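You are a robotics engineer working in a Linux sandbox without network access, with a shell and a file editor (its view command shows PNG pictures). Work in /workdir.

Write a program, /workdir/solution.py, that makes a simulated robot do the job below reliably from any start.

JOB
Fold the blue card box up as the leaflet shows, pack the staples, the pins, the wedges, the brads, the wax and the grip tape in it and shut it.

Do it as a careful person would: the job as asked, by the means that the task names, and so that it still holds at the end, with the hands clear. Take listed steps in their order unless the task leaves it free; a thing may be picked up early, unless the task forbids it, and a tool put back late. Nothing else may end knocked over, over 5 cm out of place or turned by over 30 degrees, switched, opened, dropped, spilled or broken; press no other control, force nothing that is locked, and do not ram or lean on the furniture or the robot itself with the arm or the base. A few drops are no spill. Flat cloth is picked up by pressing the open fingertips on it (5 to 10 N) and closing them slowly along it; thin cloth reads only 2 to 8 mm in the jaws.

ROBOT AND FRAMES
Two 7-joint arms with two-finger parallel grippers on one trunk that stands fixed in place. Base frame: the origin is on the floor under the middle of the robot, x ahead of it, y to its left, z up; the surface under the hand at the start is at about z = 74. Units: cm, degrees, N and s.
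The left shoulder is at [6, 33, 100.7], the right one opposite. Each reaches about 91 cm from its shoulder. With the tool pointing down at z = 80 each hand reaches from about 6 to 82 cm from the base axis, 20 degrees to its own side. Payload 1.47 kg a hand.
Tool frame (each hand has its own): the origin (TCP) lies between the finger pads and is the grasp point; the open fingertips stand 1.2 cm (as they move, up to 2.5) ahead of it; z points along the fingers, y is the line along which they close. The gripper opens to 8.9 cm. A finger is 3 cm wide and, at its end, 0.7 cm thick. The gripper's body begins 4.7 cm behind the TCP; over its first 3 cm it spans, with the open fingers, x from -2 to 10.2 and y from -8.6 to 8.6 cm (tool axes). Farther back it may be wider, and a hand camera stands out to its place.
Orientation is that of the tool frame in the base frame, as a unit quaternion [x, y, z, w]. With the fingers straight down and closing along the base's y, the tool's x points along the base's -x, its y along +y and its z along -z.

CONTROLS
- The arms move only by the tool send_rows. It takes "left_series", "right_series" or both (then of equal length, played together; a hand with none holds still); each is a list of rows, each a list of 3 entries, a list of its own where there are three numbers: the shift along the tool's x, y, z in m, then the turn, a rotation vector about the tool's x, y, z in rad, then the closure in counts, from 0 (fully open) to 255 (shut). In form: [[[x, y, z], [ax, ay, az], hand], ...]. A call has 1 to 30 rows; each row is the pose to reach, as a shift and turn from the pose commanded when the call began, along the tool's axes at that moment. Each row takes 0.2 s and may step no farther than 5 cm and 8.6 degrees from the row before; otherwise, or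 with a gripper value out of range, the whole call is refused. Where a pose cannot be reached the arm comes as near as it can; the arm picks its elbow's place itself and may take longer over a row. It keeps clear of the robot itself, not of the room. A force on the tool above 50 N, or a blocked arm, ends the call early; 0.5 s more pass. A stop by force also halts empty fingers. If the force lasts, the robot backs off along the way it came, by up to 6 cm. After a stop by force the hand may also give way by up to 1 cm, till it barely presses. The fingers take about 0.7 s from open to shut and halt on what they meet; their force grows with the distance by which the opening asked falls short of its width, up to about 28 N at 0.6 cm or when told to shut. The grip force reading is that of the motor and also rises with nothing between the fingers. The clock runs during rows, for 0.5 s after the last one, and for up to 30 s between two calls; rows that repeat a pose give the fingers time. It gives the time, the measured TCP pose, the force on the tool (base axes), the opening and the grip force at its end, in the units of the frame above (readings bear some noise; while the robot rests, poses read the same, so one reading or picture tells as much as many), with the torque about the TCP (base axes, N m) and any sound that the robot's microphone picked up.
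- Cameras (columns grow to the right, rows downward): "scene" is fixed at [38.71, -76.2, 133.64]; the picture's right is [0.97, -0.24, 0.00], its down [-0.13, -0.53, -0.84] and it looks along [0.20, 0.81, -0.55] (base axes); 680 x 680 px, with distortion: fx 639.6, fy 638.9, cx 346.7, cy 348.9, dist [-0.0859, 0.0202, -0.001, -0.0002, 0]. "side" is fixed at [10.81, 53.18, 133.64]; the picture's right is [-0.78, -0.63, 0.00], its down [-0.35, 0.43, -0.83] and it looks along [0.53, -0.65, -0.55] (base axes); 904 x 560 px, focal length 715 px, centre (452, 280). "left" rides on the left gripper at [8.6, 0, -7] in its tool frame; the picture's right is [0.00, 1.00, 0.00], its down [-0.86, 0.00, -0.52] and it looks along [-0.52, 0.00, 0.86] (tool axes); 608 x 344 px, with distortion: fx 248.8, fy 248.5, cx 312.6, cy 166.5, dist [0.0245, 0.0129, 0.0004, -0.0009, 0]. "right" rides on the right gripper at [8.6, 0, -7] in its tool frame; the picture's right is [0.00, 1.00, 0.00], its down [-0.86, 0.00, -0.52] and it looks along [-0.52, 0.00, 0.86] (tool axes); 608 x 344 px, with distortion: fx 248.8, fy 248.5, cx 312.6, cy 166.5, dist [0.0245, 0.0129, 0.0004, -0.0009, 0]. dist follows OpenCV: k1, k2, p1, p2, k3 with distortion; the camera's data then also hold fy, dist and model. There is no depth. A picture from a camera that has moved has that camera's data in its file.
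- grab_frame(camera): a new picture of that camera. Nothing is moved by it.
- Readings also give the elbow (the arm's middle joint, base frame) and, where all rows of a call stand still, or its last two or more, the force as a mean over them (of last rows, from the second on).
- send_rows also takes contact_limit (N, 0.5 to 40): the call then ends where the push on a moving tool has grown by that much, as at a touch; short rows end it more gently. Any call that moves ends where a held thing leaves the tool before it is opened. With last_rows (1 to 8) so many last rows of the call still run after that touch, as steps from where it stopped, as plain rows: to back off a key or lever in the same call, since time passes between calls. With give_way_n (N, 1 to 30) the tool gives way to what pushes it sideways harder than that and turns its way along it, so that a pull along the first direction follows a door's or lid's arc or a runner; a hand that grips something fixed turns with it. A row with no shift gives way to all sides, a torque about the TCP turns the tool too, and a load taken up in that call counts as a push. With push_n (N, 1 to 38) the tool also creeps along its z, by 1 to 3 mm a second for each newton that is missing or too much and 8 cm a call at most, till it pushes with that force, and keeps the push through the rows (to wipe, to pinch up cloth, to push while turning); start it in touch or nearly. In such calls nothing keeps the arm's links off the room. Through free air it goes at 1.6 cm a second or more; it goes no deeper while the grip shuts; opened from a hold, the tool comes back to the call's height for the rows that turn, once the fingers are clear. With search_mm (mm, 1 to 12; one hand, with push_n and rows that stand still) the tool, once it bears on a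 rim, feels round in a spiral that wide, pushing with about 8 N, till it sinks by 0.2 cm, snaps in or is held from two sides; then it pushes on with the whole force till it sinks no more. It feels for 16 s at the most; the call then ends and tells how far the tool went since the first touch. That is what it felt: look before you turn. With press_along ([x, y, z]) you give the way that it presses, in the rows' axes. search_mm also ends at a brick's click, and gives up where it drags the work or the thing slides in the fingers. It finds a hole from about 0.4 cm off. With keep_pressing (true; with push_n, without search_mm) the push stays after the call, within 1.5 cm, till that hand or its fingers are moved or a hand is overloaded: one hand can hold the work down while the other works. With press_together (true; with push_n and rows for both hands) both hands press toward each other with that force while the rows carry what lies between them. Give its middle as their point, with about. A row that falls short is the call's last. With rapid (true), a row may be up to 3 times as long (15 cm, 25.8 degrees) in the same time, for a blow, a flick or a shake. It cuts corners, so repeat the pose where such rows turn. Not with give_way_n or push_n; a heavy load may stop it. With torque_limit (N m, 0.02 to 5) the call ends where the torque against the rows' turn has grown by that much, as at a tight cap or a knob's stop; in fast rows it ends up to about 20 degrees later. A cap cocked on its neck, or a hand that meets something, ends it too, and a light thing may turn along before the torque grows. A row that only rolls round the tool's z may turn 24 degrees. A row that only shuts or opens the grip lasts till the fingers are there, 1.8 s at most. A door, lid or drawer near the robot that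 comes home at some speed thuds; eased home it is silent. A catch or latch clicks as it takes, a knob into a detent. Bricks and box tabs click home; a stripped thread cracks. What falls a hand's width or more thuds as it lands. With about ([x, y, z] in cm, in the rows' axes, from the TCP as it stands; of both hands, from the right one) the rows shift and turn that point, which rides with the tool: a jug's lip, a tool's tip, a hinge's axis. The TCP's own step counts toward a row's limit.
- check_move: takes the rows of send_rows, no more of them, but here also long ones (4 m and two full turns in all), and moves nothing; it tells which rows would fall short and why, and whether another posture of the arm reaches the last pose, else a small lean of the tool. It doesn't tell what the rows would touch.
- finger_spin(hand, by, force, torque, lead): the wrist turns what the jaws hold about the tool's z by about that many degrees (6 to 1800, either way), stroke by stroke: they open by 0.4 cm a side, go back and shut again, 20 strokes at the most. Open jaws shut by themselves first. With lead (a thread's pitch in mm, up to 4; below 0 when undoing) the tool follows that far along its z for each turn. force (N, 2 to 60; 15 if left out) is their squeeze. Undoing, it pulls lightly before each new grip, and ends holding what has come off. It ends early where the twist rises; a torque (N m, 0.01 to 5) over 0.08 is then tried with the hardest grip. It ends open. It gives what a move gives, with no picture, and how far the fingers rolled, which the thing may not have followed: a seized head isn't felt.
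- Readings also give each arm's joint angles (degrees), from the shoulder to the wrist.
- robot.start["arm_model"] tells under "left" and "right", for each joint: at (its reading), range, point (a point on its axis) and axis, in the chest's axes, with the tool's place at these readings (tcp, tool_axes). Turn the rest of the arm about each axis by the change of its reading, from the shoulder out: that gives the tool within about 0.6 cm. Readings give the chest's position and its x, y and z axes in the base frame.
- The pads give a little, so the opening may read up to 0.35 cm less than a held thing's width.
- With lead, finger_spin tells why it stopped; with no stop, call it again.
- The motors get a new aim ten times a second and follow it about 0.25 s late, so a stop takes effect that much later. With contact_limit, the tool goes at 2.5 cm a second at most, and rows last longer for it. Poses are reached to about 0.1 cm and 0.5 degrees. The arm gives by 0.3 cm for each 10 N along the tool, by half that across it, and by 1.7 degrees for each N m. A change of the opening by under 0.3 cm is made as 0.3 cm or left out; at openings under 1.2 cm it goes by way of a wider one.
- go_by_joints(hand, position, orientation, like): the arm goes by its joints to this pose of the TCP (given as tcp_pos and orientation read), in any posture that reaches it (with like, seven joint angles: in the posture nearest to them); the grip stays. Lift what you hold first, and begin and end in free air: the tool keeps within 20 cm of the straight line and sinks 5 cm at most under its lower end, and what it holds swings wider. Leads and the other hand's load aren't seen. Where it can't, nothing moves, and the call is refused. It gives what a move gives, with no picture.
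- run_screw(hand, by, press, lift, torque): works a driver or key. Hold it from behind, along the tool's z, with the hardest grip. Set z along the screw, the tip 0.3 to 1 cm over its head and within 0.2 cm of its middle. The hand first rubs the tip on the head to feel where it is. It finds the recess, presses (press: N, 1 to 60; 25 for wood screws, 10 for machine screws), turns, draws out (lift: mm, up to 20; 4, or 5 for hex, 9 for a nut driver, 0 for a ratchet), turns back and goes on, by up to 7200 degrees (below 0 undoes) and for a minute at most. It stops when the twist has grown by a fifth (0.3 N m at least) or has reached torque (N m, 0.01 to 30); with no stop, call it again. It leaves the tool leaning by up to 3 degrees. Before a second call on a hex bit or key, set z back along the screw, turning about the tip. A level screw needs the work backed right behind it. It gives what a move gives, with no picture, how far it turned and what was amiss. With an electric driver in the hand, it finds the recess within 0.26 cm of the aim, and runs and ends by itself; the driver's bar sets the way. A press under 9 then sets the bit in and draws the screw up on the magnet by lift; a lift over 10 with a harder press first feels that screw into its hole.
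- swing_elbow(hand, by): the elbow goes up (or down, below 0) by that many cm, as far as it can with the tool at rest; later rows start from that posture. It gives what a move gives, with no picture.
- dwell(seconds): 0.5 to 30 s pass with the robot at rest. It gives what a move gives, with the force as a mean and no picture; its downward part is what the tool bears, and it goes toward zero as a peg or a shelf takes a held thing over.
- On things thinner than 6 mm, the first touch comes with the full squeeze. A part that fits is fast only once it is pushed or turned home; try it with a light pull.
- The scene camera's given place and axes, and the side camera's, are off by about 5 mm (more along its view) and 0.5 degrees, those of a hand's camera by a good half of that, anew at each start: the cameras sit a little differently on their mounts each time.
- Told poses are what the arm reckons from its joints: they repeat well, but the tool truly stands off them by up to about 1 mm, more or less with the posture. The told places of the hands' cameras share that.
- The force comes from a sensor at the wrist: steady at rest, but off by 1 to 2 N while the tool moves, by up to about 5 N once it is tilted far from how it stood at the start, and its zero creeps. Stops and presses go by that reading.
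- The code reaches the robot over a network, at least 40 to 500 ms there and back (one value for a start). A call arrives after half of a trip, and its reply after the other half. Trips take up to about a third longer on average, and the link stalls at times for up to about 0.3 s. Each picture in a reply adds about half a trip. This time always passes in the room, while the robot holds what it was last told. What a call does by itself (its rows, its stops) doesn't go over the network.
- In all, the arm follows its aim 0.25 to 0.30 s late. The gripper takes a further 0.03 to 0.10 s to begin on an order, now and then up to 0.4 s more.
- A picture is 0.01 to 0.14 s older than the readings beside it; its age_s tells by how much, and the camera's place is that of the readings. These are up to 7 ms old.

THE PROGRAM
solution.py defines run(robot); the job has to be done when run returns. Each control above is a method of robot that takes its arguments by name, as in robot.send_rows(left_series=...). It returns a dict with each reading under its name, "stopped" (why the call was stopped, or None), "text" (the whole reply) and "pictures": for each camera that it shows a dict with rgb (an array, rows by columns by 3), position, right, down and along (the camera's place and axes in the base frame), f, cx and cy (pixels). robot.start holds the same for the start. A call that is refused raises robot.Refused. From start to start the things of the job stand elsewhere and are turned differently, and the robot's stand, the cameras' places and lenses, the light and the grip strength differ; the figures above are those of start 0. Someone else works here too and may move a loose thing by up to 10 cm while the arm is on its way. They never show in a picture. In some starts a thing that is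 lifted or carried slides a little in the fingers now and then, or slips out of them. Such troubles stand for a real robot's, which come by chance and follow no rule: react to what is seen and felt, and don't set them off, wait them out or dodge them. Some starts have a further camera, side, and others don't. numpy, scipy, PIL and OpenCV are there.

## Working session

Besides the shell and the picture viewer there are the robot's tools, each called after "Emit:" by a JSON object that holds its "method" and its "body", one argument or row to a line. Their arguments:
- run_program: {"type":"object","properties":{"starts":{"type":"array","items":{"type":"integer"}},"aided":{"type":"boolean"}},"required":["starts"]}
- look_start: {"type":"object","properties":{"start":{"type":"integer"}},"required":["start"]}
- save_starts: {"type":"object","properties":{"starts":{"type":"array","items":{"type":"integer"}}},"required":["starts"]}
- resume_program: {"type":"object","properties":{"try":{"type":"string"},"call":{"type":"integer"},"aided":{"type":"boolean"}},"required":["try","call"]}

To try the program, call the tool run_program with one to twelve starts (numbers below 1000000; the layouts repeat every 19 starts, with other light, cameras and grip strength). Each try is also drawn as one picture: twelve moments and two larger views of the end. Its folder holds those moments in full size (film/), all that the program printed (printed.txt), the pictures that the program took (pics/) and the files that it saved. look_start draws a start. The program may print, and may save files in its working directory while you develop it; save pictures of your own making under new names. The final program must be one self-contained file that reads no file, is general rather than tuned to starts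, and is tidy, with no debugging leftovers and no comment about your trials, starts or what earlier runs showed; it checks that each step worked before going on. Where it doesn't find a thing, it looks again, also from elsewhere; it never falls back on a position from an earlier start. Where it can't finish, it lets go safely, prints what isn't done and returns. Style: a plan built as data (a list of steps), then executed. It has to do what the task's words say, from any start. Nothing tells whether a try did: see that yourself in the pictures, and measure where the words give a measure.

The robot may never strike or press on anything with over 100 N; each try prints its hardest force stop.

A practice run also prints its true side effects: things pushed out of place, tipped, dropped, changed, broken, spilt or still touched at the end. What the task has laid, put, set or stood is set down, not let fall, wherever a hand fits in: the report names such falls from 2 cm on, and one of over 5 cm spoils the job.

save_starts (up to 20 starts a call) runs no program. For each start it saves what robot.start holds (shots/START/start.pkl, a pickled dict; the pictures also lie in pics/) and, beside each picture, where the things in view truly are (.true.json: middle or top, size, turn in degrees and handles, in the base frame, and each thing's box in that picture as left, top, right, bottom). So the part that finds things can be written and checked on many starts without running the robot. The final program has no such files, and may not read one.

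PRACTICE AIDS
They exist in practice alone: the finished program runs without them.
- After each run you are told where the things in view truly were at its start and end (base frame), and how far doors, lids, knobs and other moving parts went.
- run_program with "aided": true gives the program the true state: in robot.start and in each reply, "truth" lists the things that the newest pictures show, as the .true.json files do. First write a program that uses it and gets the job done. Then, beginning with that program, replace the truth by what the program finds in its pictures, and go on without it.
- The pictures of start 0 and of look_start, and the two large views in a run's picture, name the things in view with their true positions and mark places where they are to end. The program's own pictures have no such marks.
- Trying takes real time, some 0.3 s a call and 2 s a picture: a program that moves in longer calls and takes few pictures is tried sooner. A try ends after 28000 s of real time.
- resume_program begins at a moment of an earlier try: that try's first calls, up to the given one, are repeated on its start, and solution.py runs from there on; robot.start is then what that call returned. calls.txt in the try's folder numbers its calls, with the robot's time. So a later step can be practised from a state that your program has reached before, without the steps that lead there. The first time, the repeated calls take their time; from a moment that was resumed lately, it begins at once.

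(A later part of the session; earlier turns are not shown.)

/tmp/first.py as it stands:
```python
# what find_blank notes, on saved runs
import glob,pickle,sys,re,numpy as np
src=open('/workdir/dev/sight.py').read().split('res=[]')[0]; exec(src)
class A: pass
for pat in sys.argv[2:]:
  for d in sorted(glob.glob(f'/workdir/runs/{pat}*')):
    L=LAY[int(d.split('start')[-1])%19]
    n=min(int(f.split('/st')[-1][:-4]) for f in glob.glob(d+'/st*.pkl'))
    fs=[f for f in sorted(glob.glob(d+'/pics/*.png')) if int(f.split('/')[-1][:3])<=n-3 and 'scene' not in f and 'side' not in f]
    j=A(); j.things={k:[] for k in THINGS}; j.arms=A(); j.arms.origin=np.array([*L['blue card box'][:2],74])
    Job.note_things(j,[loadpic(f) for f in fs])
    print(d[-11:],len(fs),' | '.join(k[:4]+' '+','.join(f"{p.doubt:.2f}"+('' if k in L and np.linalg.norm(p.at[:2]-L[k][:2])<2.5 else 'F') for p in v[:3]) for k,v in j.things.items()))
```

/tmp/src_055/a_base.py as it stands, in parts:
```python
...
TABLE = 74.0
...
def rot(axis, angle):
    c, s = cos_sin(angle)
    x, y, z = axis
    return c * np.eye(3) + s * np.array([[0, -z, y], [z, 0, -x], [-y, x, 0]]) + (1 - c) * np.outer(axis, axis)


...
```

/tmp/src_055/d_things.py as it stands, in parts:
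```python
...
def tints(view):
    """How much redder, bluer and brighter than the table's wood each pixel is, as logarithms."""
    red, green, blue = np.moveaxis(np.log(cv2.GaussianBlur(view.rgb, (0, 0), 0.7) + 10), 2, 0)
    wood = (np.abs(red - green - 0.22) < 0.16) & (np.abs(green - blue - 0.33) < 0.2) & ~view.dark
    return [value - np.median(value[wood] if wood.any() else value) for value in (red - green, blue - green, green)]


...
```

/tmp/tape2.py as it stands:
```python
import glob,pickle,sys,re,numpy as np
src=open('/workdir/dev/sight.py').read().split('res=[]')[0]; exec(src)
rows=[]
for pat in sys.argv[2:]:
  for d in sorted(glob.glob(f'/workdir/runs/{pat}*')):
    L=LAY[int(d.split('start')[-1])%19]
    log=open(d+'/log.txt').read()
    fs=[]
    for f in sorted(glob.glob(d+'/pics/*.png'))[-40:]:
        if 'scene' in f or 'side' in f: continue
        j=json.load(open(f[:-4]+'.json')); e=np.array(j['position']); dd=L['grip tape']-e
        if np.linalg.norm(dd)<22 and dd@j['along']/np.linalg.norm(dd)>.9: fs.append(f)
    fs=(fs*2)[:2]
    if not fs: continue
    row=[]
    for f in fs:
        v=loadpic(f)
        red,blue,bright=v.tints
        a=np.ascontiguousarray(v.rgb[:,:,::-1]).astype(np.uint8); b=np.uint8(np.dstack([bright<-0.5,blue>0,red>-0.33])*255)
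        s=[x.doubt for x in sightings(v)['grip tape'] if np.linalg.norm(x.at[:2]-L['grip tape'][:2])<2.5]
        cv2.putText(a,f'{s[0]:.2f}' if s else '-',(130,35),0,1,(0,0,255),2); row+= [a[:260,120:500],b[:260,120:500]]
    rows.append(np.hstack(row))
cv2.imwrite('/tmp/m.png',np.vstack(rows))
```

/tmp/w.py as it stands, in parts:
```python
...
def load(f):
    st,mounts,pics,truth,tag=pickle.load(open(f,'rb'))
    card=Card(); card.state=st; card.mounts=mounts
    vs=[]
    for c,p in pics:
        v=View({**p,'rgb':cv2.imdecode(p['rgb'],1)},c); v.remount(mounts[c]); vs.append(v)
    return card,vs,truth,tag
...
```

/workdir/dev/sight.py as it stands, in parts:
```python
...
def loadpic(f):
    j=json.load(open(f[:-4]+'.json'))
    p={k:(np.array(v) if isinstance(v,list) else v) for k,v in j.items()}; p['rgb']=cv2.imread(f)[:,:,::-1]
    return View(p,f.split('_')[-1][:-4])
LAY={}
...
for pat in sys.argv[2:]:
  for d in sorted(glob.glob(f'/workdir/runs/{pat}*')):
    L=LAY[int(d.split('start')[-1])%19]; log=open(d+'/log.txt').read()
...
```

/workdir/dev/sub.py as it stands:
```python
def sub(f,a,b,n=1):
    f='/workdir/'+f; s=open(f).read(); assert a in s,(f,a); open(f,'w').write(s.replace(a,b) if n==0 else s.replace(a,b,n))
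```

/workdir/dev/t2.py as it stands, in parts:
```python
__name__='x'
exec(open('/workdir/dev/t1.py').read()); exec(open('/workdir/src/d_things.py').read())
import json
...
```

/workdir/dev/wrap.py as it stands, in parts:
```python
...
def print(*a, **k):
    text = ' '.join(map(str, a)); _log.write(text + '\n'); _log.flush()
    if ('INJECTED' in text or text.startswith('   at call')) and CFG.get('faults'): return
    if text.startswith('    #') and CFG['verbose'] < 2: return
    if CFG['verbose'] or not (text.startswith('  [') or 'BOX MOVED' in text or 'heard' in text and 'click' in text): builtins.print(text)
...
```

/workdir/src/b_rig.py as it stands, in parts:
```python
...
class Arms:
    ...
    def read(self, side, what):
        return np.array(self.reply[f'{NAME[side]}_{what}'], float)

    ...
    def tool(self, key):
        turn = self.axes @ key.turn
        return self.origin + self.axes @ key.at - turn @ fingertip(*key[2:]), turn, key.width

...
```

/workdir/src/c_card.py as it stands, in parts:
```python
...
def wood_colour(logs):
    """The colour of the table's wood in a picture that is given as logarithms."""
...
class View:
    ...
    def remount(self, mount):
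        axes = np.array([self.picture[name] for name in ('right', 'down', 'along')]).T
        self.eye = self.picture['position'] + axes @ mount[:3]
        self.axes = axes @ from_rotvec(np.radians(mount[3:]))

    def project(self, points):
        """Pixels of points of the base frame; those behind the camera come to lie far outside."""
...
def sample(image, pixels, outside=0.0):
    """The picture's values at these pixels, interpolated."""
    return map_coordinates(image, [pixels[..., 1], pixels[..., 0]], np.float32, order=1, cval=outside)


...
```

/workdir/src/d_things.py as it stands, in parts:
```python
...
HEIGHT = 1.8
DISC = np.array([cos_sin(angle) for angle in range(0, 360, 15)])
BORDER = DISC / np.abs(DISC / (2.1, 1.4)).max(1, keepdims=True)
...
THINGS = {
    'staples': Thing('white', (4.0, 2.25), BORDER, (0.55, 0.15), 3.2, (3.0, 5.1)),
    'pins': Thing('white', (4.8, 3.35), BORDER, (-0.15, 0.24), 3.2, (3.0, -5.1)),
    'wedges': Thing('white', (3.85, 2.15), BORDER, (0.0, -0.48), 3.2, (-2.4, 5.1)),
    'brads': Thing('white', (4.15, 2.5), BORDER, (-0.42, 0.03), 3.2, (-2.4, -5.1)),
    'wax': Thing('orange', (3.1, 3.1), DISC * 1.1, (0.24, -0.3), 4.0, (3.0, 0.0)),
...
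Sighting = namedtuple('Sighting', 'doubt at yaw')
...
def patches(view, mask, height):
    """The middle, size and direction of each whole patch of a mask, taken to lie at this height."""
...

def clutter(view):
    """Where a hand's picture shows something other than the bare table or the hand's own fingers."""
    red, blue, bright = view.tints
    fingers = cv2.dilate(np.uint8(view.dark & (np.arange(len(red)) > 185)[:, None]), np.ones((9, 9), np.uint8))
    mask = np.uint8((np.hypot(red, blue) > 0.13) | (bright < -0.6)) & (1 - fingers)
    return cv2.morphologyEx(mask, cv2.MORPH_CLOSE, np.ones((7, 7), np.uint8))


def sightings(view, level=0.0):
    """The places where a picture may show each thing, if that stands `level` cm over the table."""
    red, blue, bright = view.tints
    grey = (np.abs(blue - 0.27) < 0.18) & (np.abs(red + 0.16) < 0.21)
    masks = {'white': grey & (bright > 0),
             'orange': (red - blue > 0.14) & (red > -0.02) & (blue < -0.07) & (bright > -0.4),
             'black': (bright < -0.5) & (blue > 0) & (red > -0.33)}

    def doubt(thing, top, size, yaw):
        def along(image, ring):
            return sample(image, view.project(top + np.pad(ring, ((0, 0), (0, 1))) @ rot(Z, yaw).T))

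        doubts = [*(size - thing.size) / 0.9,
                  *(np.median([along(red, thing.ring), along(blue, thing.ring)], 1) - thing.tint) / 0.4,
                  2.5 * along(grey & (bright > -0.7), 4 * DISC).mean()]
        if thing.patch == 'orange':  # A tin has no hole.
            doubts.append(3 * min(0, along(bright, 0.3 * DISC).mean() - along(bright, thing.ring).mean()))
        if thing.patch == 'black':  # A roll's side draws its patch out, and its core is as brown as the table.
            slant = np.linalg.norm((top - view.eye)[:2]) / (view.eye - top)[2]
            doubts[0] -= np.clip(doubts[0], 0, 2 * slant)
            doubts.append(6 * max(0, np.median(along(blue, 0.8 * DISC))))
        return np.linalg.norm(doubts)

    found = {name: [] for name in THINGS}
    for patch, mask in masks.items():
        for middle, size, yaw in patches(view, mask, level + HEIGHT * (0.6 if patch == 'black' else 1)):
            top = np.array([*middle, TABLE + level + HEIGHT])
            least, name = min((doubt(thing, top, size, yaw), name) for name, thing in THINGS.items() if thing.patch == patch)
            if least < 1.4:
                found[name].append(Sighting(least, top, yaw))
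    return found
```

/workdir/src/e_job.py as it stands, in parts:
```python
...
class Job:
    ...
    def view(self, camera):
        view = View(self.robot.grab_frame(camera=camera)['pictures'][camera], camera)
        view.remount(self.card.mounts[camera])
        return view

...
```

View /tmp/m.png

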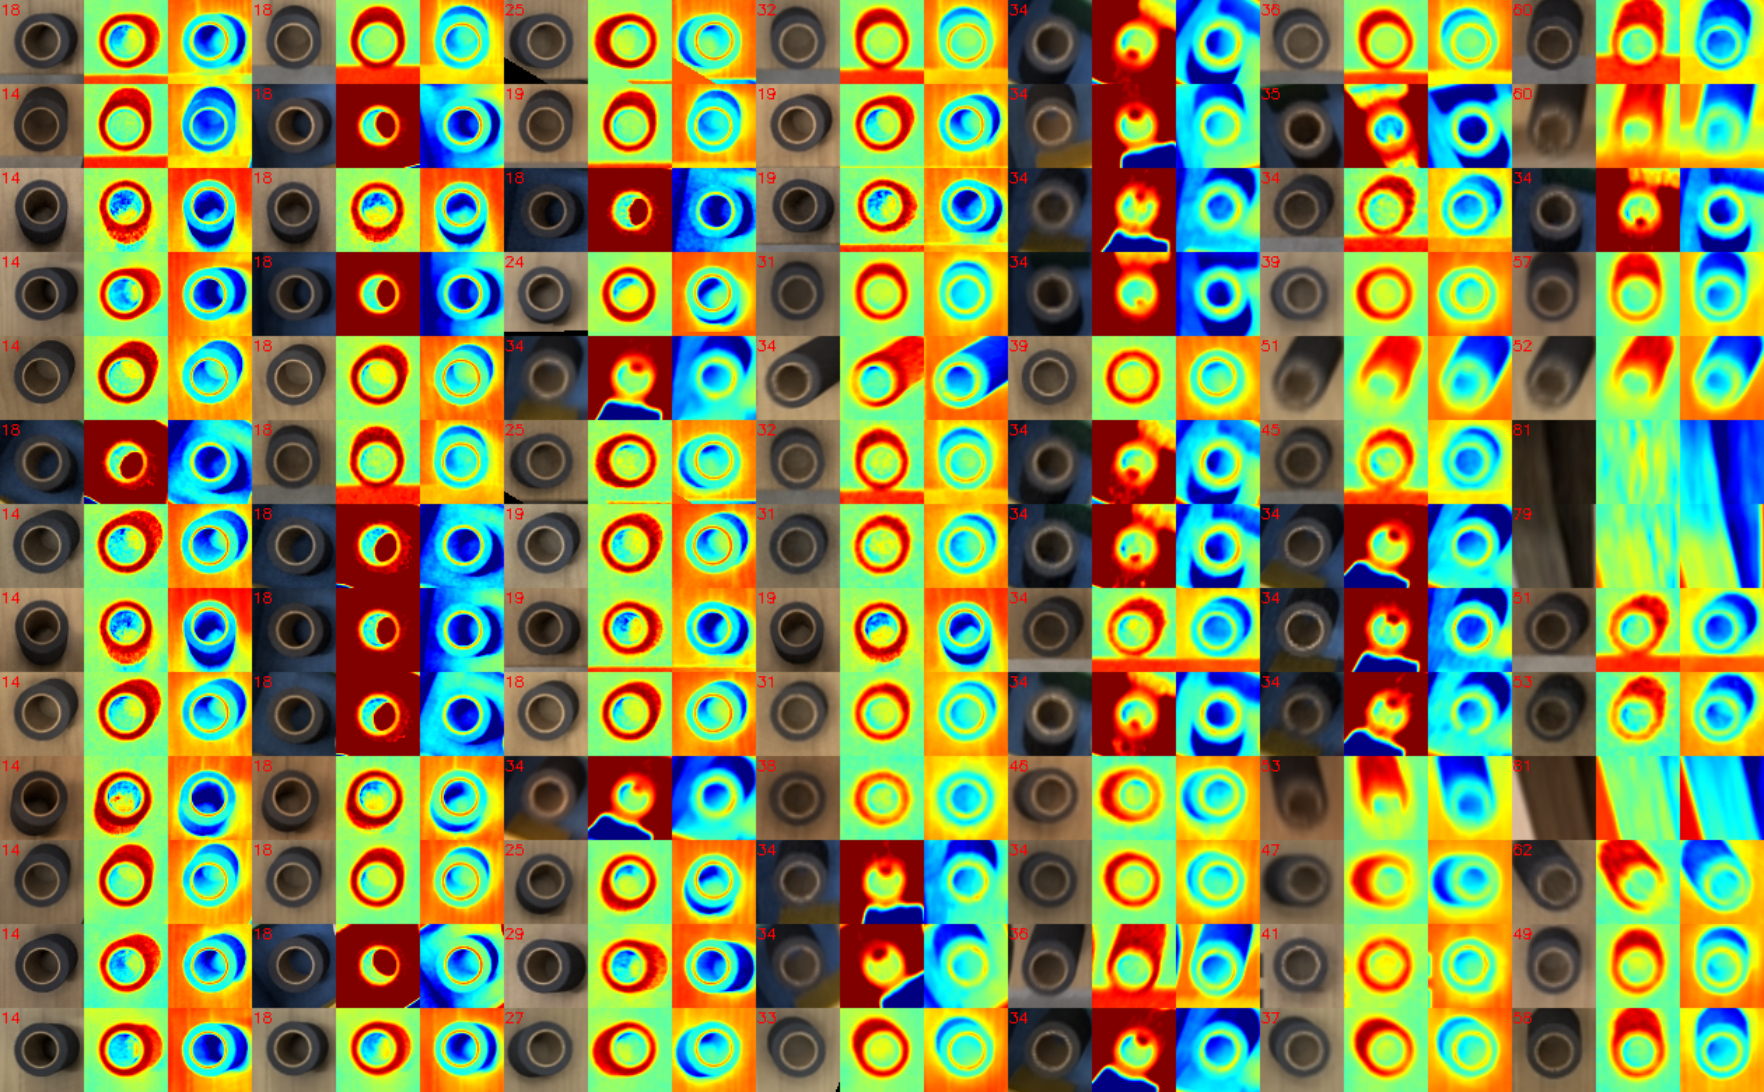

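```bash
cd /workdir; python3 - <<'E'
exec(open('/workdir/dev/sub.py').read())
s=open('/workdir/src/d_things.py').read()
a=s.index('def sightings')
s=s[:a]+'''def sightings(view, level=0.0):
    """The places where a picture may show each thing, if that stands `level` cm over the table."""
    red, blue, bright = view.tints
    grey = (np.abs(blue - 0.27) < 0.18) & (np.abs(red + 0.16) < 0.21)
    # Each kind of patch with its mask, its height and how much of its size the mask leaves out.
    masks = [('white', grey & (bright > 0), HEIGHT, 0),
             ('orange', (red - blue > 0.14) & (red > -0.02) & (blue < -0.07) & (bright > -0.4), HEIGHT, 0),
             ('black', (bright < -0.5) & (blue > 0) & (red > -0.33), 0.6 * HEIGHT, 0),
             ('black', blue < 0.14, HEIGHT, 1.55)]

    def doubt(thing, top, size, yaw):
        def along(image, ring):
            return sample(image, view.project(top + np.pad(ring, ((0, 0), (0, 1))) @ rot(Z, yaw).T))

        doubts = [*(size - thing.size) / 0.9,
                  *(np.median([along(red, thing.ring), along(blue, thing.ring)], 1) - thing.tint) / 0.4,
                  3.2 * max(0, along(grey & (bright > -0.7), 4 * DISC).mean() - 0.15)]
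        if thing.patch == 'orange':  # A tin has no hole.
            doubts.append(3 * min(0, along(bright, 0.3 * DISC).mean() - along(bright, thing.ring).mean()))
        if thing.patch == 'black':  # A roll's side draws its patch out, and its core is as brown as the table.
            slant = np.linalg.norm((top - view.eye)[:2]) / (view.eye - top)[2]
            doubts[0] -= np.clip(doubts[0], 0, 2 * slant)
            doubts.append(6 * max(0, np.median(along(blue, 0.8 * DISC))))
            doubts.append(6 * max(0, np.median(along(bright, thing.ring)) + 0.45))
        return np.linalg.norm(doubts)

    found = {name: [] for name in THINGS}
    for patch, mask, height, more in masks:
        for middle, size, yaw in patches(view, mask, level + height):
            top = np.array([*middle, TABLE + level + HEIGHT])
            least, name = min((doubt(thing, top, size + more, yaw), name)
                              for name, thing in THINGS.items() if thing.patch == patch)
            if least < 1.4:
                found[name].append(Sighting(least, top, yaw))
    return found
'''
open('/workdir/src/d_things.py','w').write(s)
E
python3 dev/sight.py src 062 069 072 > /tmp/sn2.txt 2>&1 &
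python3 /tmp/first.py src 062 069 072; wait; cat /tmp/sn.txt; echo; cat /tmp/sn2.txt
```

```text
062_start25 8 stap 0.32 | pins 0.21 | wedg 0.32 | brad 0.36 | wax 0.56,1.31F | grip 0.29,0.75F,0.90F
062_start28 8 stap 0.21 | pins 0.47,1.43F | wedg 0.62,1.55F | brad 0.31 | wax 0.43 | grip 0.24,1.16F,1.18F
062_start29 8 stap 0.50 | pins 0.40 | wedg 0.26 | brad 0.41,1.36F | wax 0.24,1.71F | grip 0.40,1.10F,1.42F
062_start30 8 stap 0.23 | pins 0.34,1.03F | wedg 0.61 | brad 0.33 | wax 0.52,1.29F | grip 0.54
062_start31 8 stap 0.24 | pins 0.46,1.28F | wedg 0.72 | brad 0.38 | wax 0.45 | grip 0.32,1.20F,1.26F
062_start33 8 stap 0.33 | pins 0.27 | wedg 0.28 | brad 0.28 | wax 0.45 | grip 0.31,1.20F,1.33F
062_start34 8 stap 0.30 | pins 0.66,1.31F | wedg 0.44 | brad 0.36 | wax 0.43,1.57F | grip 0.25,0.43F,0.59F
062_start35 8 stap 0.42 | pins 0.40 | wedg 0.20 | brad 0.32 | wax 0.55 | grip 0.75,1.31F,1.54F
062_start37 8 stap 0.57 | pins 0.22 | wedg 0.37 | brad 0.31 | wax 0.45 | grip 0.77,1.26F,1.29F
069_start36 8 stap 0.37 | pins 0.51,1.00F | wedg 0.53 | brad 0.26,1.39F,1.42F | wax 0.49 | grip 0.38,1.20F
069_start43 8 stap 0.58 | pins 0.27 | wedg 0.29 | brad 0.27 | wax 0.33 | grip 0.43
069_start49 8 stap 0.22 | pins 0.46,0.94F | wedg 0.47 | brad 0.30 | wax 0.46,1.66F | grip 0.39,1.11F,1.22F
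069_start53 8 stap 0.28 | pins 0.45 | wedg 0.54 | brad 0.38 | wax 0.44,1.72F | grip 0.39,0.70F,1.04F
069_start56 8 stap 0.43 | pins 0.22 | wedg 0.37 | brad 0.34 | wax 0.45,1.43F | grip 0.93
069_start72 8 stap 0.33 | pins 0.44 | wedg 0.42 | brad 0.30 | wax 0.63,1.65F | grip 0.29,1.19F,1.25F
072_start57 8 stap 0.26 | pins 0.27,1.00F,1.46F | wedg 0.24 | brad 0.30,1.52F | wax 0.52 | grip 0.45
072_start58 8 stap 0.27 | pins 0.40 | wedg 0.43 | brad 0.39,1.47F | wax 0.40 | grip 0.37,1.33F,1.43F
072_start59 8 stap 0.30 | pins 0.38 | wedg 0.17 | brad 0.27,1.43F | wax 0.56 | grip 0.37,0.97F,1.67F
072_start60 8 stap 0.27 | pins 0.31 | wedg 0.29 | brad 0.54 | wax 0.46 | grip 0.45,1.13F,1.44F
072_start61 8 stap 0.18 | pins 0.22,0.94F | wedg 0.27 | brad 0.50,1.24F | wax 0.40,1.65F | grip 0.36,1.23F,1.61F
072_start63 8 stap 0.30 | pins 0.37 | wedg 0.33 | brad 0.33 | wax 0.43,1.68F | grip 0.31,0.60F,1.26F
072_start64 8 stap 0.28 | pins 0.26 | wedg 0.57 | brad 0.27,1.24F | wax 0.50 | grip 0.41,0.97F,1.12F
072_start65 8 stap 0.28 | pins 0.52 | wedg 0.38 | brad 0.27 | wax 0.42,1.50F | grip 0.25
072_start66 8 stap 0.22 | pins 0.63,1.40F | wedg 0.73 | brad 0.41 | wax 0.42 | grip 0.40,1.19F,1.55F
072_start67 8 stap 0.36 | pins 0.44 | wedg 0.33 | brad 0.41,1.17F,1.25F | wax 0.36 | grip 0.42
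072_start69 8 stap 0.24 | pins 0.23 | wedg 0.62 | brad 0.27 | wax 0.43 | grip 0.30
072_start70 8 stap 0.84 | pins 0.34 | wedg 0.35 | brad 0.33,1.53F | wax 0.47 | grip 0.31,0.68F,1.05F
staples true [294  99  44  57  20  26  30] false [0 0 0 0 0 0 0]
pins true [181  84  80  62  31  24  52] false [ 3  6 75 18 11 18 35]
wedges true [189  91  75 107  61  74  62] false [0 0 0 0 0 0 7]
brads true [220  97  85  21  12   6  10] false [ 0  0  0 13 10 16 66]
wax true [246 218  84  31   5   1   7] false [ 0  0  3 11 21 39 95]
grip tape true [309  99  43  57   9  13   8] false [ 0  0  0  1  2  7 19]

staples true [302  93  42  58  24  28  24] false [0 0 0 0 0 0 0]
pins true [205 102  68  47  30  22  46] false [ 3 10 78 14 15 17 34]
wedges true [219  76  73 110  51  81  54] false [0 0 0 0 0 0 7]
brads true [225  95  83  21  11   6  10] false [ 0  0  2 14 14 29 61]
wax true [271 231  51  26   5   1   7] false [ 0  0  3 12 20 39 96]
grip tape true [578 143  83  30   9  13  13] false [  8  10  53 414 186 141 287]
```

```bash
cd /workdir; cat > /tmp/fal.py <<'E'
import glob,pickle,sys,re,numpy as np
src=open('/workdir/dev/sight.py').read().split('res=[]')[0]; exec(src)
r=pickle.load(open('/tmp/sight_src.pkl','rb'))
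F=sorted([x for x in r if x[2]=='false' and x[1]==sys.argv[2] and x[3]<1.1],key=lambda x:x[3])
F=F[:20]+F[20::max(1,(len(F)-20)//20)][:20]
T=[]
for x in F:
    v=loadpic('/workdir/runs/'+x[0]); c=v.project(np.array([*x[4],75.8]))
    a=cv2.resize(cv2.getRectSubPix(np.ascontiguousarray(v.rgb[:,:,::-1]).astype(np.uint8),(80,80),tuple(map(float,c))),(160,160))
    a=np.uint8(255*(a/255.)**.6)
    cv2.putText(a,f'{x[3]:.2f} {c[0]:.0f},{c[1]:.0f}',(3,15),0,.5,(0,0,255),1); T.append(a)
T=(T+[0*T[0]]*40)[:40]
cv2.imwrite('/tmp/m.png',np.vstack([np.hstack(T[k:k+10]) for k in range(0,40,10)]))
E
python3 /tmp/fal.py src "grip tape"
```

```text
(no output)
```

View /tmp/m.png

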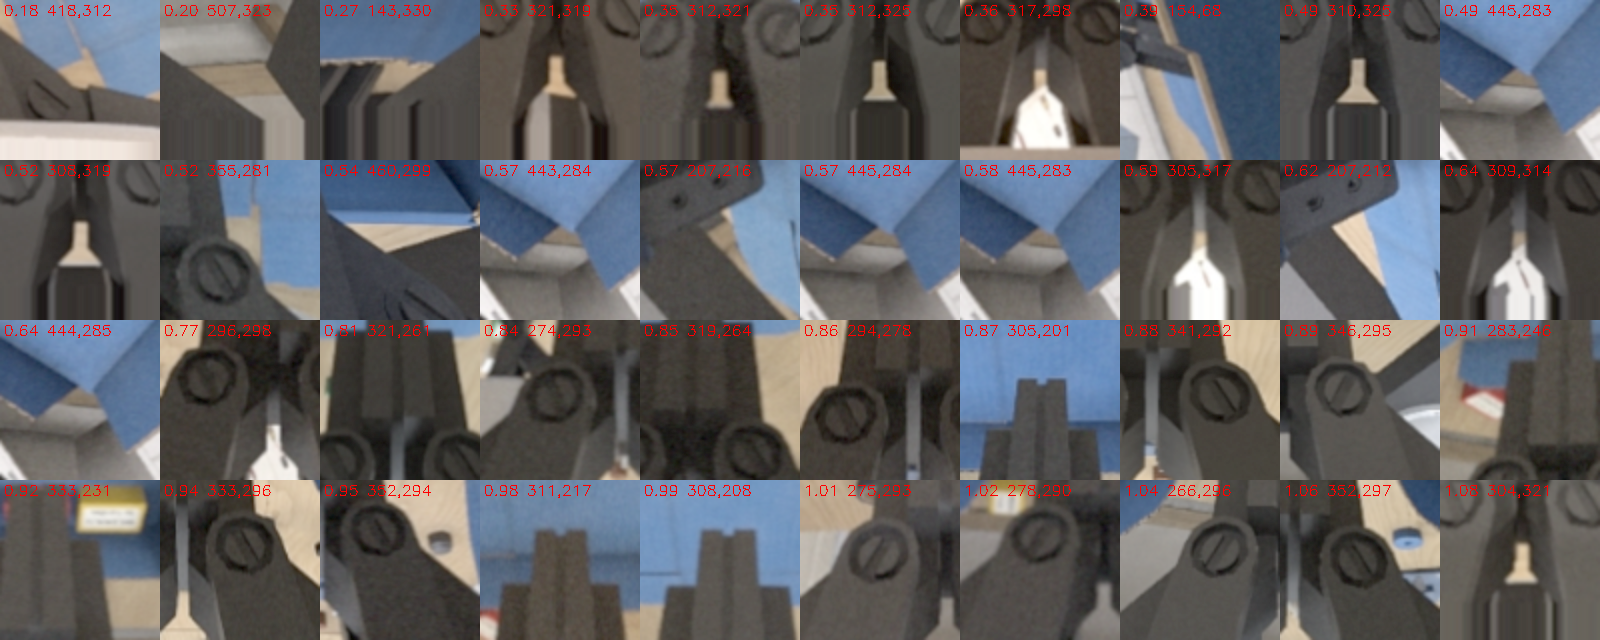

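```bash
cd /workdir; python3 - <<'E'
exec(open('/workdir/dev/sub.py').read())
sub('src/d_things.py',"('black', blue < 0.14, HEIGHT, 1.55)]","('black', (blue < 0.14) | among_fingers(view), HEIGHT, 1.55)]")
sub('src/d_things.py','''def clutter(view):''','''def among_fingers(view):
    """The rows of a hand's picture into which its own fingers reach."""
    return (np.arange(len(view.dark)) > 188)[:, None]


def clutter(view):''')
sub('src/d_things.py',"view.dark & (np.arange(len(red)) > 185)[:, None]","view.dark & among_fingers(view)")
sub('src/d_things.py',"doubts.append(6 * max(0, np.median(along(bright, thing.ring)) + 0.45))","doubts += [6 * max(0, np.median(along(bright, ring)) + 0.4) for ring in (thing.ring, 0.8 * DISC)]")
E
python3 dev/sight.py src 062 069 072 | tail -1; python3 /tmp/fal.py src "grip tape"; python3 /tmp/tape2.py src 062_start30 062_start35 062_start37 069_start56 069_start49; cp /tmp/m.png /tmp/m2.png;  python3 /tmp/fal.py src "grip tape"; python3 /tmp/first.py src 062 069 072 | sed 's/stap.*grip//' | paste - - -
```

```text
grip tape true [499 128  66  15   8   9   7] false [ 0  0  0  5  3  6 12]
062_start25 8  0.29,1.51F	062_start28 8  0.24	062_start29 8  0.55
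062_start30 8  0.54	062_start31 8  0.37	062_start33 8  0.31
062_start34 8  0.25	062_start35 8  0.75	062_start37 8  0.86
069_start36 8  0.38	069_start43 8  0.43	069_start49 8  0.39
069_start53 8  0.39	069_start56 8  0.93	069_start72 8  0.29,1.32F
072_start57 8  0.45	072_start58 8  0.37	072_start59 8  0.37
072_start60 8  0.45	072_start61 8  0.36	072_start63 8  0.31,1.48F
072_start64 8  0.41	072_start65 8  0.25	072_start66 8  0.40
072_start67 8  0.43	072_start69 8  0.37	072_start70 8  0.31
```

View /tmp/m.png

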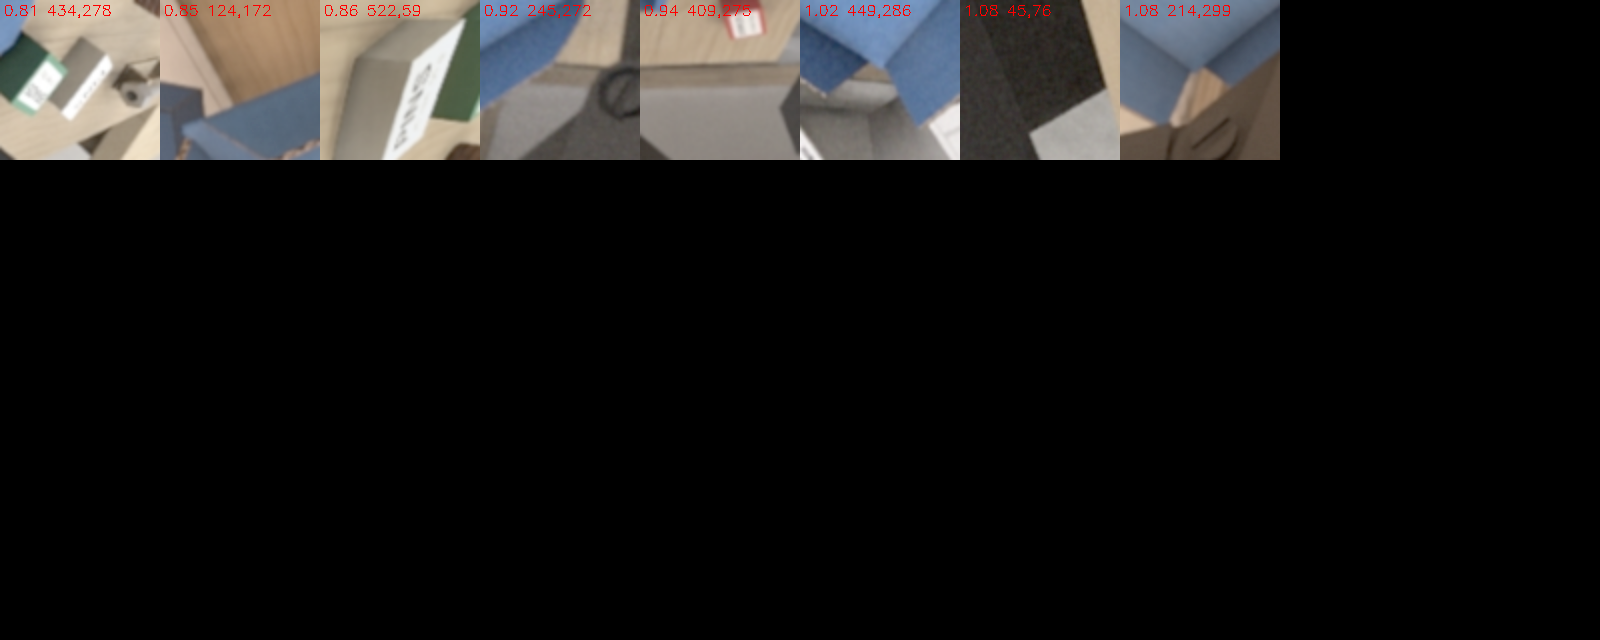

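```bash
cd /workdir; cat > dev/close.py <<'E'
# doubts in close views + wood stability; usage: close.py SRC RUNS
import glob,pickle,sys,re,numpy as np
src=open('/workdir/dev/sight.py').read().split('res=[]')[0]; exec(src)
for pat in sys.argv[2:]:
  for d in sorted(glob.glob(f'/workdir/runs/{pat}*')):
    L=LAY[int(d.split('start')[-1])%19]; W={'left':[],'right':[]}; hov={n:[] for n in THINGS}; tray=[]
    for f in sorted(glob.glob(d+'/pics/*.png')):
        if 'scene' in f or 'side' in f: continue
        v=loadpic(f); w=wood_colour(np.log(cv2.GaussianBlur(v.rgb,(0,0),.7)+10)[::2,::2]); W[v.camera].append((w[0]-w[2],f[-14:-4]))
        if v.eye[2]>74+19.5 or abs(v.axes[2,2]+.86)>.03: continue
        ax=v.eye+v.axes@np.array([0,-.52,.86])*0; tool=v.eye+v.axes@np.array([0,.86,.52])*8.6
        for n in THINGS:
            if n in L and np.linalg.norm(tool[:2]-L[n][:2])<2.5:
                s=[(x.doubt,np.linalg.norm(x.at[:2]-L[n][:2])) for x in sightings(v)[n] if np.linalg.norm(x.at[:2]-L[n][:2])<2.5]
                hov[n].append(min(s) if s else (9,0))
        if np.linalg.norm(tool[:2]-L['blue card box'][:2])<9.5 and 17.6<v.eye[2]-74<19.2:
            s=sightings(v,.3); t=min(((np.linalg.norm(x.at[:2]-tool[:2])>1.5,x.doubt,n) for n in THINGS for x in s[n]),default=(1,9,'-'))
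            tray.append(f'{t[2][:2]}{t[1]:.1f}' if not t[0] else '-'+f[-14:-4])
    dev=[(round(float(x-np.median([a for a,_ in w])),2),n) for w in W.values() for x,n in w if abs(x-np.median([a for a,_ in w]))>.07]
    print(d[-11:],'hover',*(f'{n[:2]}{max(h)[0]:.2f}' for n,h in hov.items() if h),'tapeerr',*(f'{e:.1f}' for _,e in hov['grip tape']),'| tray',*tray,'|',*dev,flush=True)
E
python3 dev/close.py src 062 > /tmp/c1.txt & python3 dev/close.py src 069 072; wait; cat /tmp/c1.txt
```

```text
069_start36 hover st9.00 pi0.29 we0.56 br0.31 wa0.34 gr0.23 tapeerr 0.0 0.1 | tray st0.6 pi0.8 we0.4 br0.2 wa0.6 st0.6 gr0.3 |
069_start43 hover st0.22 pi0.33 we1.07 br0.53 wa0.76 gr0.34 tapeerr 0.3 0.3 | tray st0.3 pi0.4 we0.1 br0.2 wa0.3 gr0.2 |
069_start49 hover st0.65 pi0.23 we0.17 br0.23 wa0.33 gr0.96 tapeerr 0.5 0.5 0.5 | tray st0.4 pi0.5 we0.3 br0.3 wa0.3 gr0.5 |
069_start53 hover st0.29 pi0.29 we0.34 br0.54 wa0.34 gr0.43 tapeerr 0.2 0.4 | tray st0.3 pi0.5 we0.3 br0.2 wa0.4 gr0.2 |
069_start56 hover st0.18 pi0.20 we0.93 wa0.45 gr0.35 tapeerr 0.2 0.1 0.2 | tray st0.5 pi0.3 we0.4 br0.1 wa0.4 gr0.3 |
069_start72 hover st0.29 pi0.38 we0.32 br0.55 wa0.30 gr0.39 tapeerr 0.4 0.4 | tray st0.2 pi0.6 we0.2 br0.3 wa0.3 gr0.3 |
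072_start57 hover st0.17 pi0.48 we0.86 br0.53 wa0.39 gr0.37 tapeerr 0.5 0.5 | tray st0.4 pi0.5 we0.2 br0.3 wa0.3 gr0.2 |
072_start58 hover tapeerr | tray |
072_start59 hover st0.65 pi0.11 we0.31 br0.25 wa9.00 gr0.27 tapeerr 0.1 0.1 | tray st0.5 pi0.4 we0.3 br0.3 wa0.4 gr0.3 |
072_start60 hover st0.61 pi9.00 we0.92 br0.25 wa0.46 gr0.18 tapeerr 0.3 0.3 | tray st0.3 pi0.3 we0.2 br0.2 wa0.3 gr0.6 | (-0.09, 's/162_left')
072_start61 hover st0.73 pi0.19 we0.19 br0.27 wa0.35 gr0.31 tapeerr 0.2 0.2 | tray st0.4 pi0.5 we0.4 br0.3 wa0.4 gr0.3 |
072_start63 hover st0.18 pi0.28 we0.88 br0.55 wa0.46 gr0.21 tapeerr 0.2 0.1 | tray st0.4 pi0.3 we0.2 br0.2 wa0.3 gr0.3 |
072_start64 hover st0.70 pi0.33 we0.94 br0.19 wa0.36 gr0.33 tapeerr 0.4 0.4 | tray st0.3 pi0.4 we0.3 br0.2 wa0.4 gr0.4 |
072_start65 hover st0.30 pi0.19 we0.95 br0.20 wa0.35 gr0.29 tapeerr 0.6 0.7 | tray st0.4 pi0.4 we0.2 br0.1 wa0.4 gr0.3 | (-0.1, 's/164_left')
072_start66 hover st0.61 pi0.70 we0.12 br0.24 wa0.33 gr0.27 tapeerr 0.2 0.1 | tray st0.4 pi0.4 we0.4 br0.2 wa0.4 gr0.3 |
072_start67 hover st9.00 pi0.17 we1.12 br0.34 wa0.46 gr0.44 tapeerr 0.1 0.1 | tray st0.3 pi0.3 we0.2 br0.2 wa0.3 gr0.4 |
072_start69 hover st0.47 pi0.60 we0.64 br0.42 wa0.26 gr0.34 tapeerr 0.2 0.1 | tray st0.4 pi0.6 we0.3 br0.3 wa0.4 gr0.3 |
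072_start70 hover st0.21 pi0.70 we0.42 br0.53 wa0.41 gr0.35 tapeerr 0.2 0.2 | tray st0.3 pi0.2 we0.2 br0.2 wa0.4 gr0.3 |
062_start25 hover st0.23 pi0.24 we9.00 br0.59 wa0.35 gr0.28 tapeerr 0.5 0.4 | tray st0.4 pi0.5 we0.3 br0.3 wa0.4 gr0.4 |
062_start28 hover st0.69 pi0.87 we0.23 br0.31 wa9.00 gr0.29 tapeerr 0.4 0.5 | tray st0.4 pi0.3 we0.3 br0.2 wa0.4 gr0.3 |
062_start29 hover st0.42 pi0.22 we0.99 br0.39 wa0.39 gr0.71 tapeerr 0.1 0.2 | tray st0.4 pi0.3 we0.4 br0.2 wa0.3 gr0.4 |
062_start30 hover st0.64 pi0.61 we0.23 br0.45 wa0.34 gr0.96 tapeerr 0.2 0.3 0.3 | tray st0.3 pi0.8 we0.3 br0.5 wa0.3 gr0.6 |
062_start31 hover st0.52 pi0.71 we0.65 br0.57 wa0.32 gr0.24 tapeerr 0.1 0.0 | tray st0.4 pi0.7 we0.3 br0.5 wa0.6 gr0.3 |
062_start33 hover st0.20 pi0.46 we0.26 br0.36 wa0.28 gr0.51 tapeerr 0.3 0.3 0.3 | tray st0.3 pi0.6 we0.2 br0.4 wa0.4 gr0.3 |
062_start34 hover tapeerr | tray |
062_start35 hover st0.63 pi0.54 we1.03 br0.52 wa0.44 gr0.51 tapeerr 0.4 0.5 0.4 | tray st0.3 pi0.6 we0.2 br0.4 wa0.2 gr0.3 | (-0.09, 's/166_left') (-0.08, 's/202_left')
062_start37 hover st0.64 pi0.36 we0.93 br0.31 wa0.34 gr0.39 tapeerr 0.2 0.1 0.4 | tray st0.4 pi0.5 we0.3 br0.3 wa0.4 gr0.3 |
```

```bash
cd /workdir; cat > /tmp/wed.py <<'E'
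import glob,pickle,sys,re,numpy as np
src=open('/workdir/dev/sight.py').read().split('res=[]')[0]; exec(src)
T=[]; n=sys.argv[2]; th=THINGS[n]
for pat in sys.argv[3:]:
  for d in sorted(glob.glob(f'/workdir/runs/{pat}*')):
    L=LAY[int(d.split('start')[-1])%19]
    for f in sorted(glob.glob(d+'/pics/*.png')):
        if 'scene' in f or 'side' in f: continue
        j=json.load(open(f[:-4]+'.json')); e=np.array(j['position'])
        if e[2]>93.5 or abs(j['along'][2]+.86)>.03: continue
        v=loadpic(f); tool=v.eye+v.axes@np.array([0,.86,.52])*8.6
        if np.linalg.norm(tool[:2]-L[n][:2])>2.5: continue
        red,blue,bright=v.tints; grey=(np.abs(blue-.27)<.18)&(np.abs(red+.16)<.21); m=grey&(bright>0)
        c=v.project(L[n]+[0,0,.9])
        crop=lambda im: cv2.resize(cv2.getRectSubPix(im,(120,120),tuple(map(float,c))),(180,180),interpolation=cv2.INTER_NEAREST)
        a=crop(np.ascontiguousarray(v.rgb[:,:,::-1]).astype(np.uint8)); b=crop(np.uint8(np.dstack([np.abs(blue-.27)<.18,np.abs(red+.16)<.21,bright>0])*255))
        s=[x for x in sightings(v)[n] if np.linalg.norm(x.at[:2]-L[n][:2])<2.5]
        for mid,size,yaw in patches(v,m,HEIGHT):
            if np.linalg.norm(mid-L[n][:2])<1.5:
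                px=v.project(np.array([*mid,75.8])+np.pad(th.ring,((0,0),(0,1)))@rot(Z,yaw).T)
                print(len(T)//2,d[-7:],size.round(2),np.median([sample(red,px),sample(blue,px)],1).round(2),[round(x.doubt,2) for x in s])
        cv2.putText(a,f'{len(T)//2} {s[0].doubt:.2f}' if s else '-',(3,15),0,.5,(0,0,255),1); T+=[a,b]
T=(T+[0*T[0]]*40)[:40]
cv2.imwrite('/tmp/m.png',np.vstack([np.hstack(T[k:k+8]) for k in range(0,40,8)]))
E
python3 /tmp/wed.py src wedges 072_start57 072_start6[03457] 069_start43 069_start56 062_start35
```

```text
0 start57 [3.87 2.24] [ 0.02 -0.66] [np.float64(0.47)]
1 start57 [3.95 2.25] [ 0.05 -0.82] [np.float64(0.86)]
2 start60 [3.78 2.15] [ 0.04 -0.73] [np.float64(0.63)]
3 start60 [3.75 2.16] [ 0.06 -0.84] [np.float64(0.92)]
4 start63 [3.91 2.24] [-0.01 -0.58] [np.float64(0.28)]
5 start63 [3.88 2.2 ] [ 0.06 -0.83] [np.float64(0.88)]
6 start64 [3.85 2.24] [ 0.03 -0.77] [np.float64(0.75)]
7 start64 [3.91 2.22] [ 0.05 -0.85] [np.float64(0.94)]
8 start65 [3.94 2.25] [ 0.02 -0.7 ] [np.float64(0.58)]
9 start65 [3.92 2.26] [ 0.04 -0.85] [np.float64(0.95)]
10 start67 [3.88 2.18] [ 0.05 -0.81] [np.float64(0.84)]
11 start67 [3.92 2.23] [ 0.06 -0.92] [np.float64(1.12)]
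12 start43 [3.86 2.21] [ 0.01 -0.68] [np.float64(0.5)]
13 start43 [3.86 2.27] [ 0.06 -0.9 ] [np.float64(1.07)]
14 start56 [3.82 2.17] [ 0.03 -0.74] [np.float64(0.65)]
15 start56 [3.77 2.16] [ 0.06 -0.84] [np.float64(0.93)]
16 start35 [3.88 2.2 ] [-0.01 -0.6 ] [np.float64(0.32)]
17 start35 [3.85 2.19] [ 0.05 -0.89] [np.float64(1.03)]
```

View /tmp/m.png

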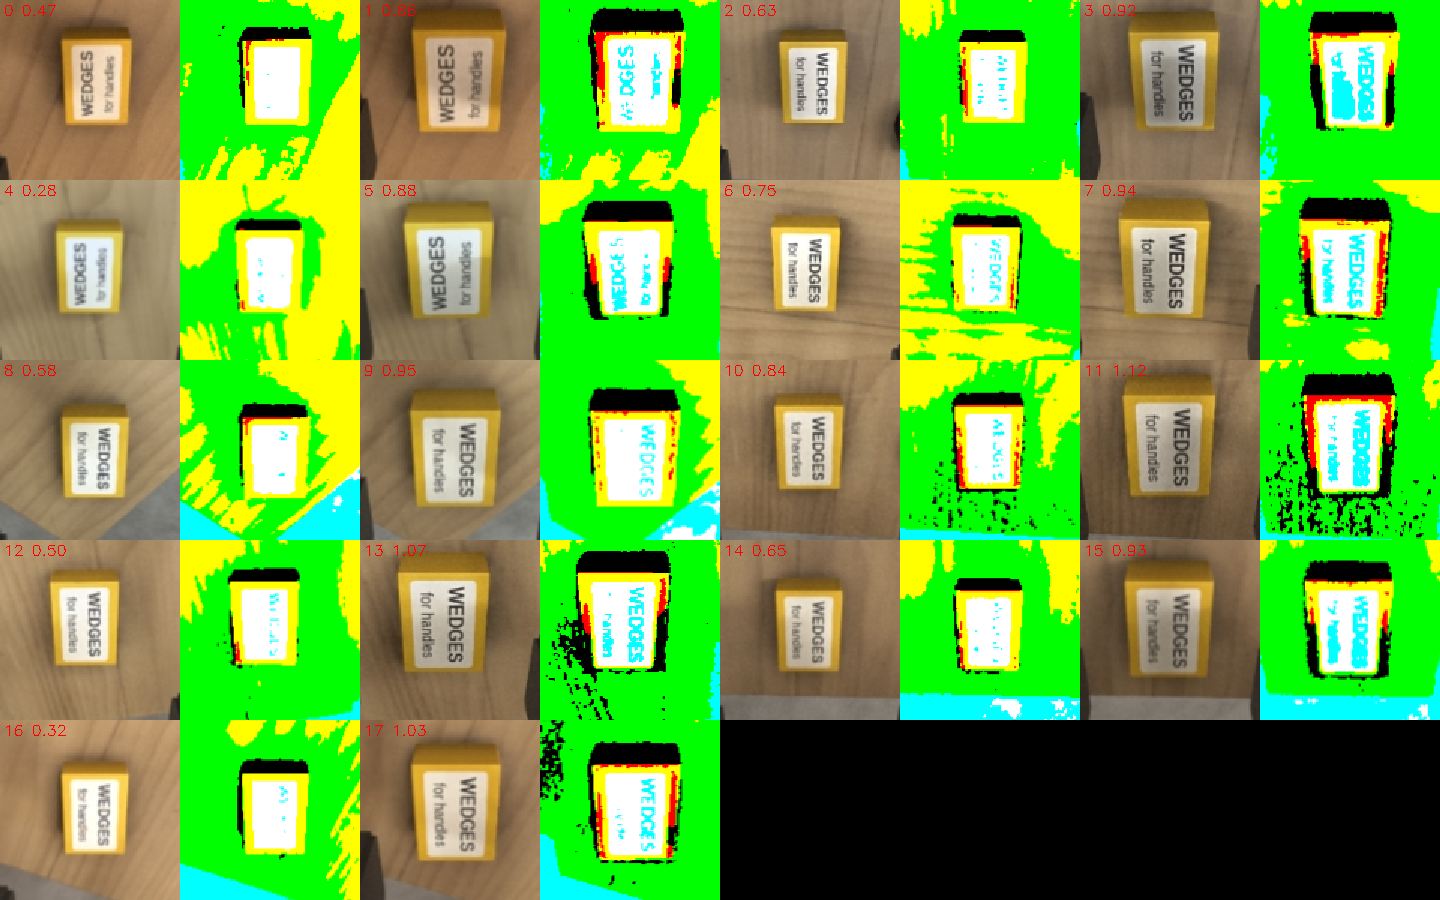

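```bash
cd /workdir; python3 - <<'E'
exec(open('/workdir/dev/sub.py').read())
sub('src/d_things.py','''        doubts = [*(size - thing.size) / 0.9,
                  *(np.median([along(red, thing.ring), along(blue, thing.ring)], 1) - thing.tint) / 0.4,
''','''        # From close by, a narrow ring shows its colour more fully.
        tint, usual = np.median([along(red, thing.ring), along(blue, thing.ring)], 1), np.array(thing.tint)
        doubts = [*(size - thing.size) / 0.9, *(tint - usual * np.clip(tint @ usual / (usual @ usual), 1, 1.6)) / 0.4,
''')
E
cat > /tmp/lab.py <<'E'
import glob,pickle,sys,re,numpy as np
src=open('/workdir/dev/sight.py').read().split('res=[]')[0]; exec(src)
R={n:[] for n in THINGS}
for pat in sys.argv[2:]:
  for d in sorted(glob.glob(f'/workdir/runs/{pat}*')):
    for f in sorted(glob.glob(d+'/pics/*.png')):
        if 'scene' in f or 'side' in f: continue
        j=json.load(open(f[:-4]+'.json')); e=np.array(j['position'])
        if e[2]>93.5 or abs(j['along'][2]+.86)>.03: continue
        v=loadpic(f); tool=v.eye+v.axes@np.array([0,.86,.52])*8.6; s=sightings(v)
        for n in THINGS:
            for x in s[n]:
                if np.linalg.norm(x.at[:2]-tool[:2])<1.5:
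                    ring=np.vstack([BORDER*.75,BORDER*.65]) if THINGS[n].patch=='white' else THINGS[n].ring
                    px=v.project(x.at+np.pad(ring,((0,0),(0,1)))@rot(Z,x.yaw).T)
                    R[n].append([x.doubt,*(np.median(sample(t,px)) for t in v.tints),np.percentile(sample(v.tints[2],px),25)])
for n,r in R.items(): print(n,len(r),'doubt red blue bright b25\n',np.percentile(r,[0,3,10,50,90,97,100],axis=0).T.round(2))
E
python3 /tmp/lab.py src 062 068 069 072
```

```text
staples 94 doubt red blue bright b25
 [[ 0.06  0.07  0.1   0.21  0.46  0.54  0.6 ]
 [-0.21 -0.16 -0.15 -0.14 -0.12 -0.11 -0.1 ]
 [ 0.18  0.18  0.19  0.21  0.23  0.24  0.27]
 [ 0.15  0.2   0.35  0.47  0.58  0.61  0.64]
 [ 0.05  0.11  0.25  0.41  0.54  0.57  0.58]]
pins 165 doubt red blue bright b25
 [[ 0.05  0.11  0.19  0.47  1.2   1.33  1.39]
 [-0.27 -0.16 -0.14 -0.13  0.3   0.31  0.33]
 [-0.24 -0.21 -0.19  0.2   0.22  0.24  0.26]
 [-0.15 -0.08 -0.05  0.33  0.48  0.51  0.56]
 [-0.29 -0.16 -0.09  0.12  0.33  0.39  0.43]]
wedges 84 doubt red blue bright b25
 [[ 0.03  0.08  0.1   0.23  0.43  1.23  1.38]
 [-0.19 -0.16 -0.15 -0.14 -0.12  0.03  0.07]
 [ 0.01  0.02  0.18  0.2   0.23  0.24  0.26]
 [-0.15 -0.09  0.18  0.45  0.56  0.6   0.63]
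 [-0.38 -0.24  0.1   0.4   0.52  0.56  0.58]]
brads 120 doubt red blue bright b25
 [[ 0.02  0.05  0.08  0.26  1.37  1.39  1.4 ]
 [-0.29 -0.17 -0.15 -0.13  0.01  0.12  0.22]
 [-0.08  0.02  0.12  0.2   0.21  0.24  0.29]
 [-0.08 -0.03  0.13  0.31  0.49  0.52  0.55]
 [-0.24 -0.11 -0.    0.24  0.45  0.47  0.5 ]]
wax 88 doubt red blue bright b25
 [[ 0.17  0.22  0.26  0.35  0.47  0.54  1.13]
 [ 0.19  0.26  0.28  0.31  0.34  0.37  0.41]
 [-0.5  -0.44 -0.29 -0.22 -0.14 -0.11 -0.09]
 [-0.33 -0.24 -0.17 -0.07 -0.    0.04  0.07]
 [-0.4  -0.32 -0.22 -0.11 -0.02  0.01  0.05]]
grip tape 142 doubt red blue bright b25
 [[ 0.01  0.05  0.09  0.25  0.59  0.78  0.94]
 [-0.18 -0.17 -0.16 -0.15 -0.13 -0.13 -0.07]
 [ 0.17  0.27  0.28  0.29  0.31  0.31  0.32]
 [-1.12 -1.   -0.94 -0.82 -0.7  -0.68 -0.66]
 [-1.3  -1.17 -1.01 -0.88 -0.75 -0.71 -0.69]]
```

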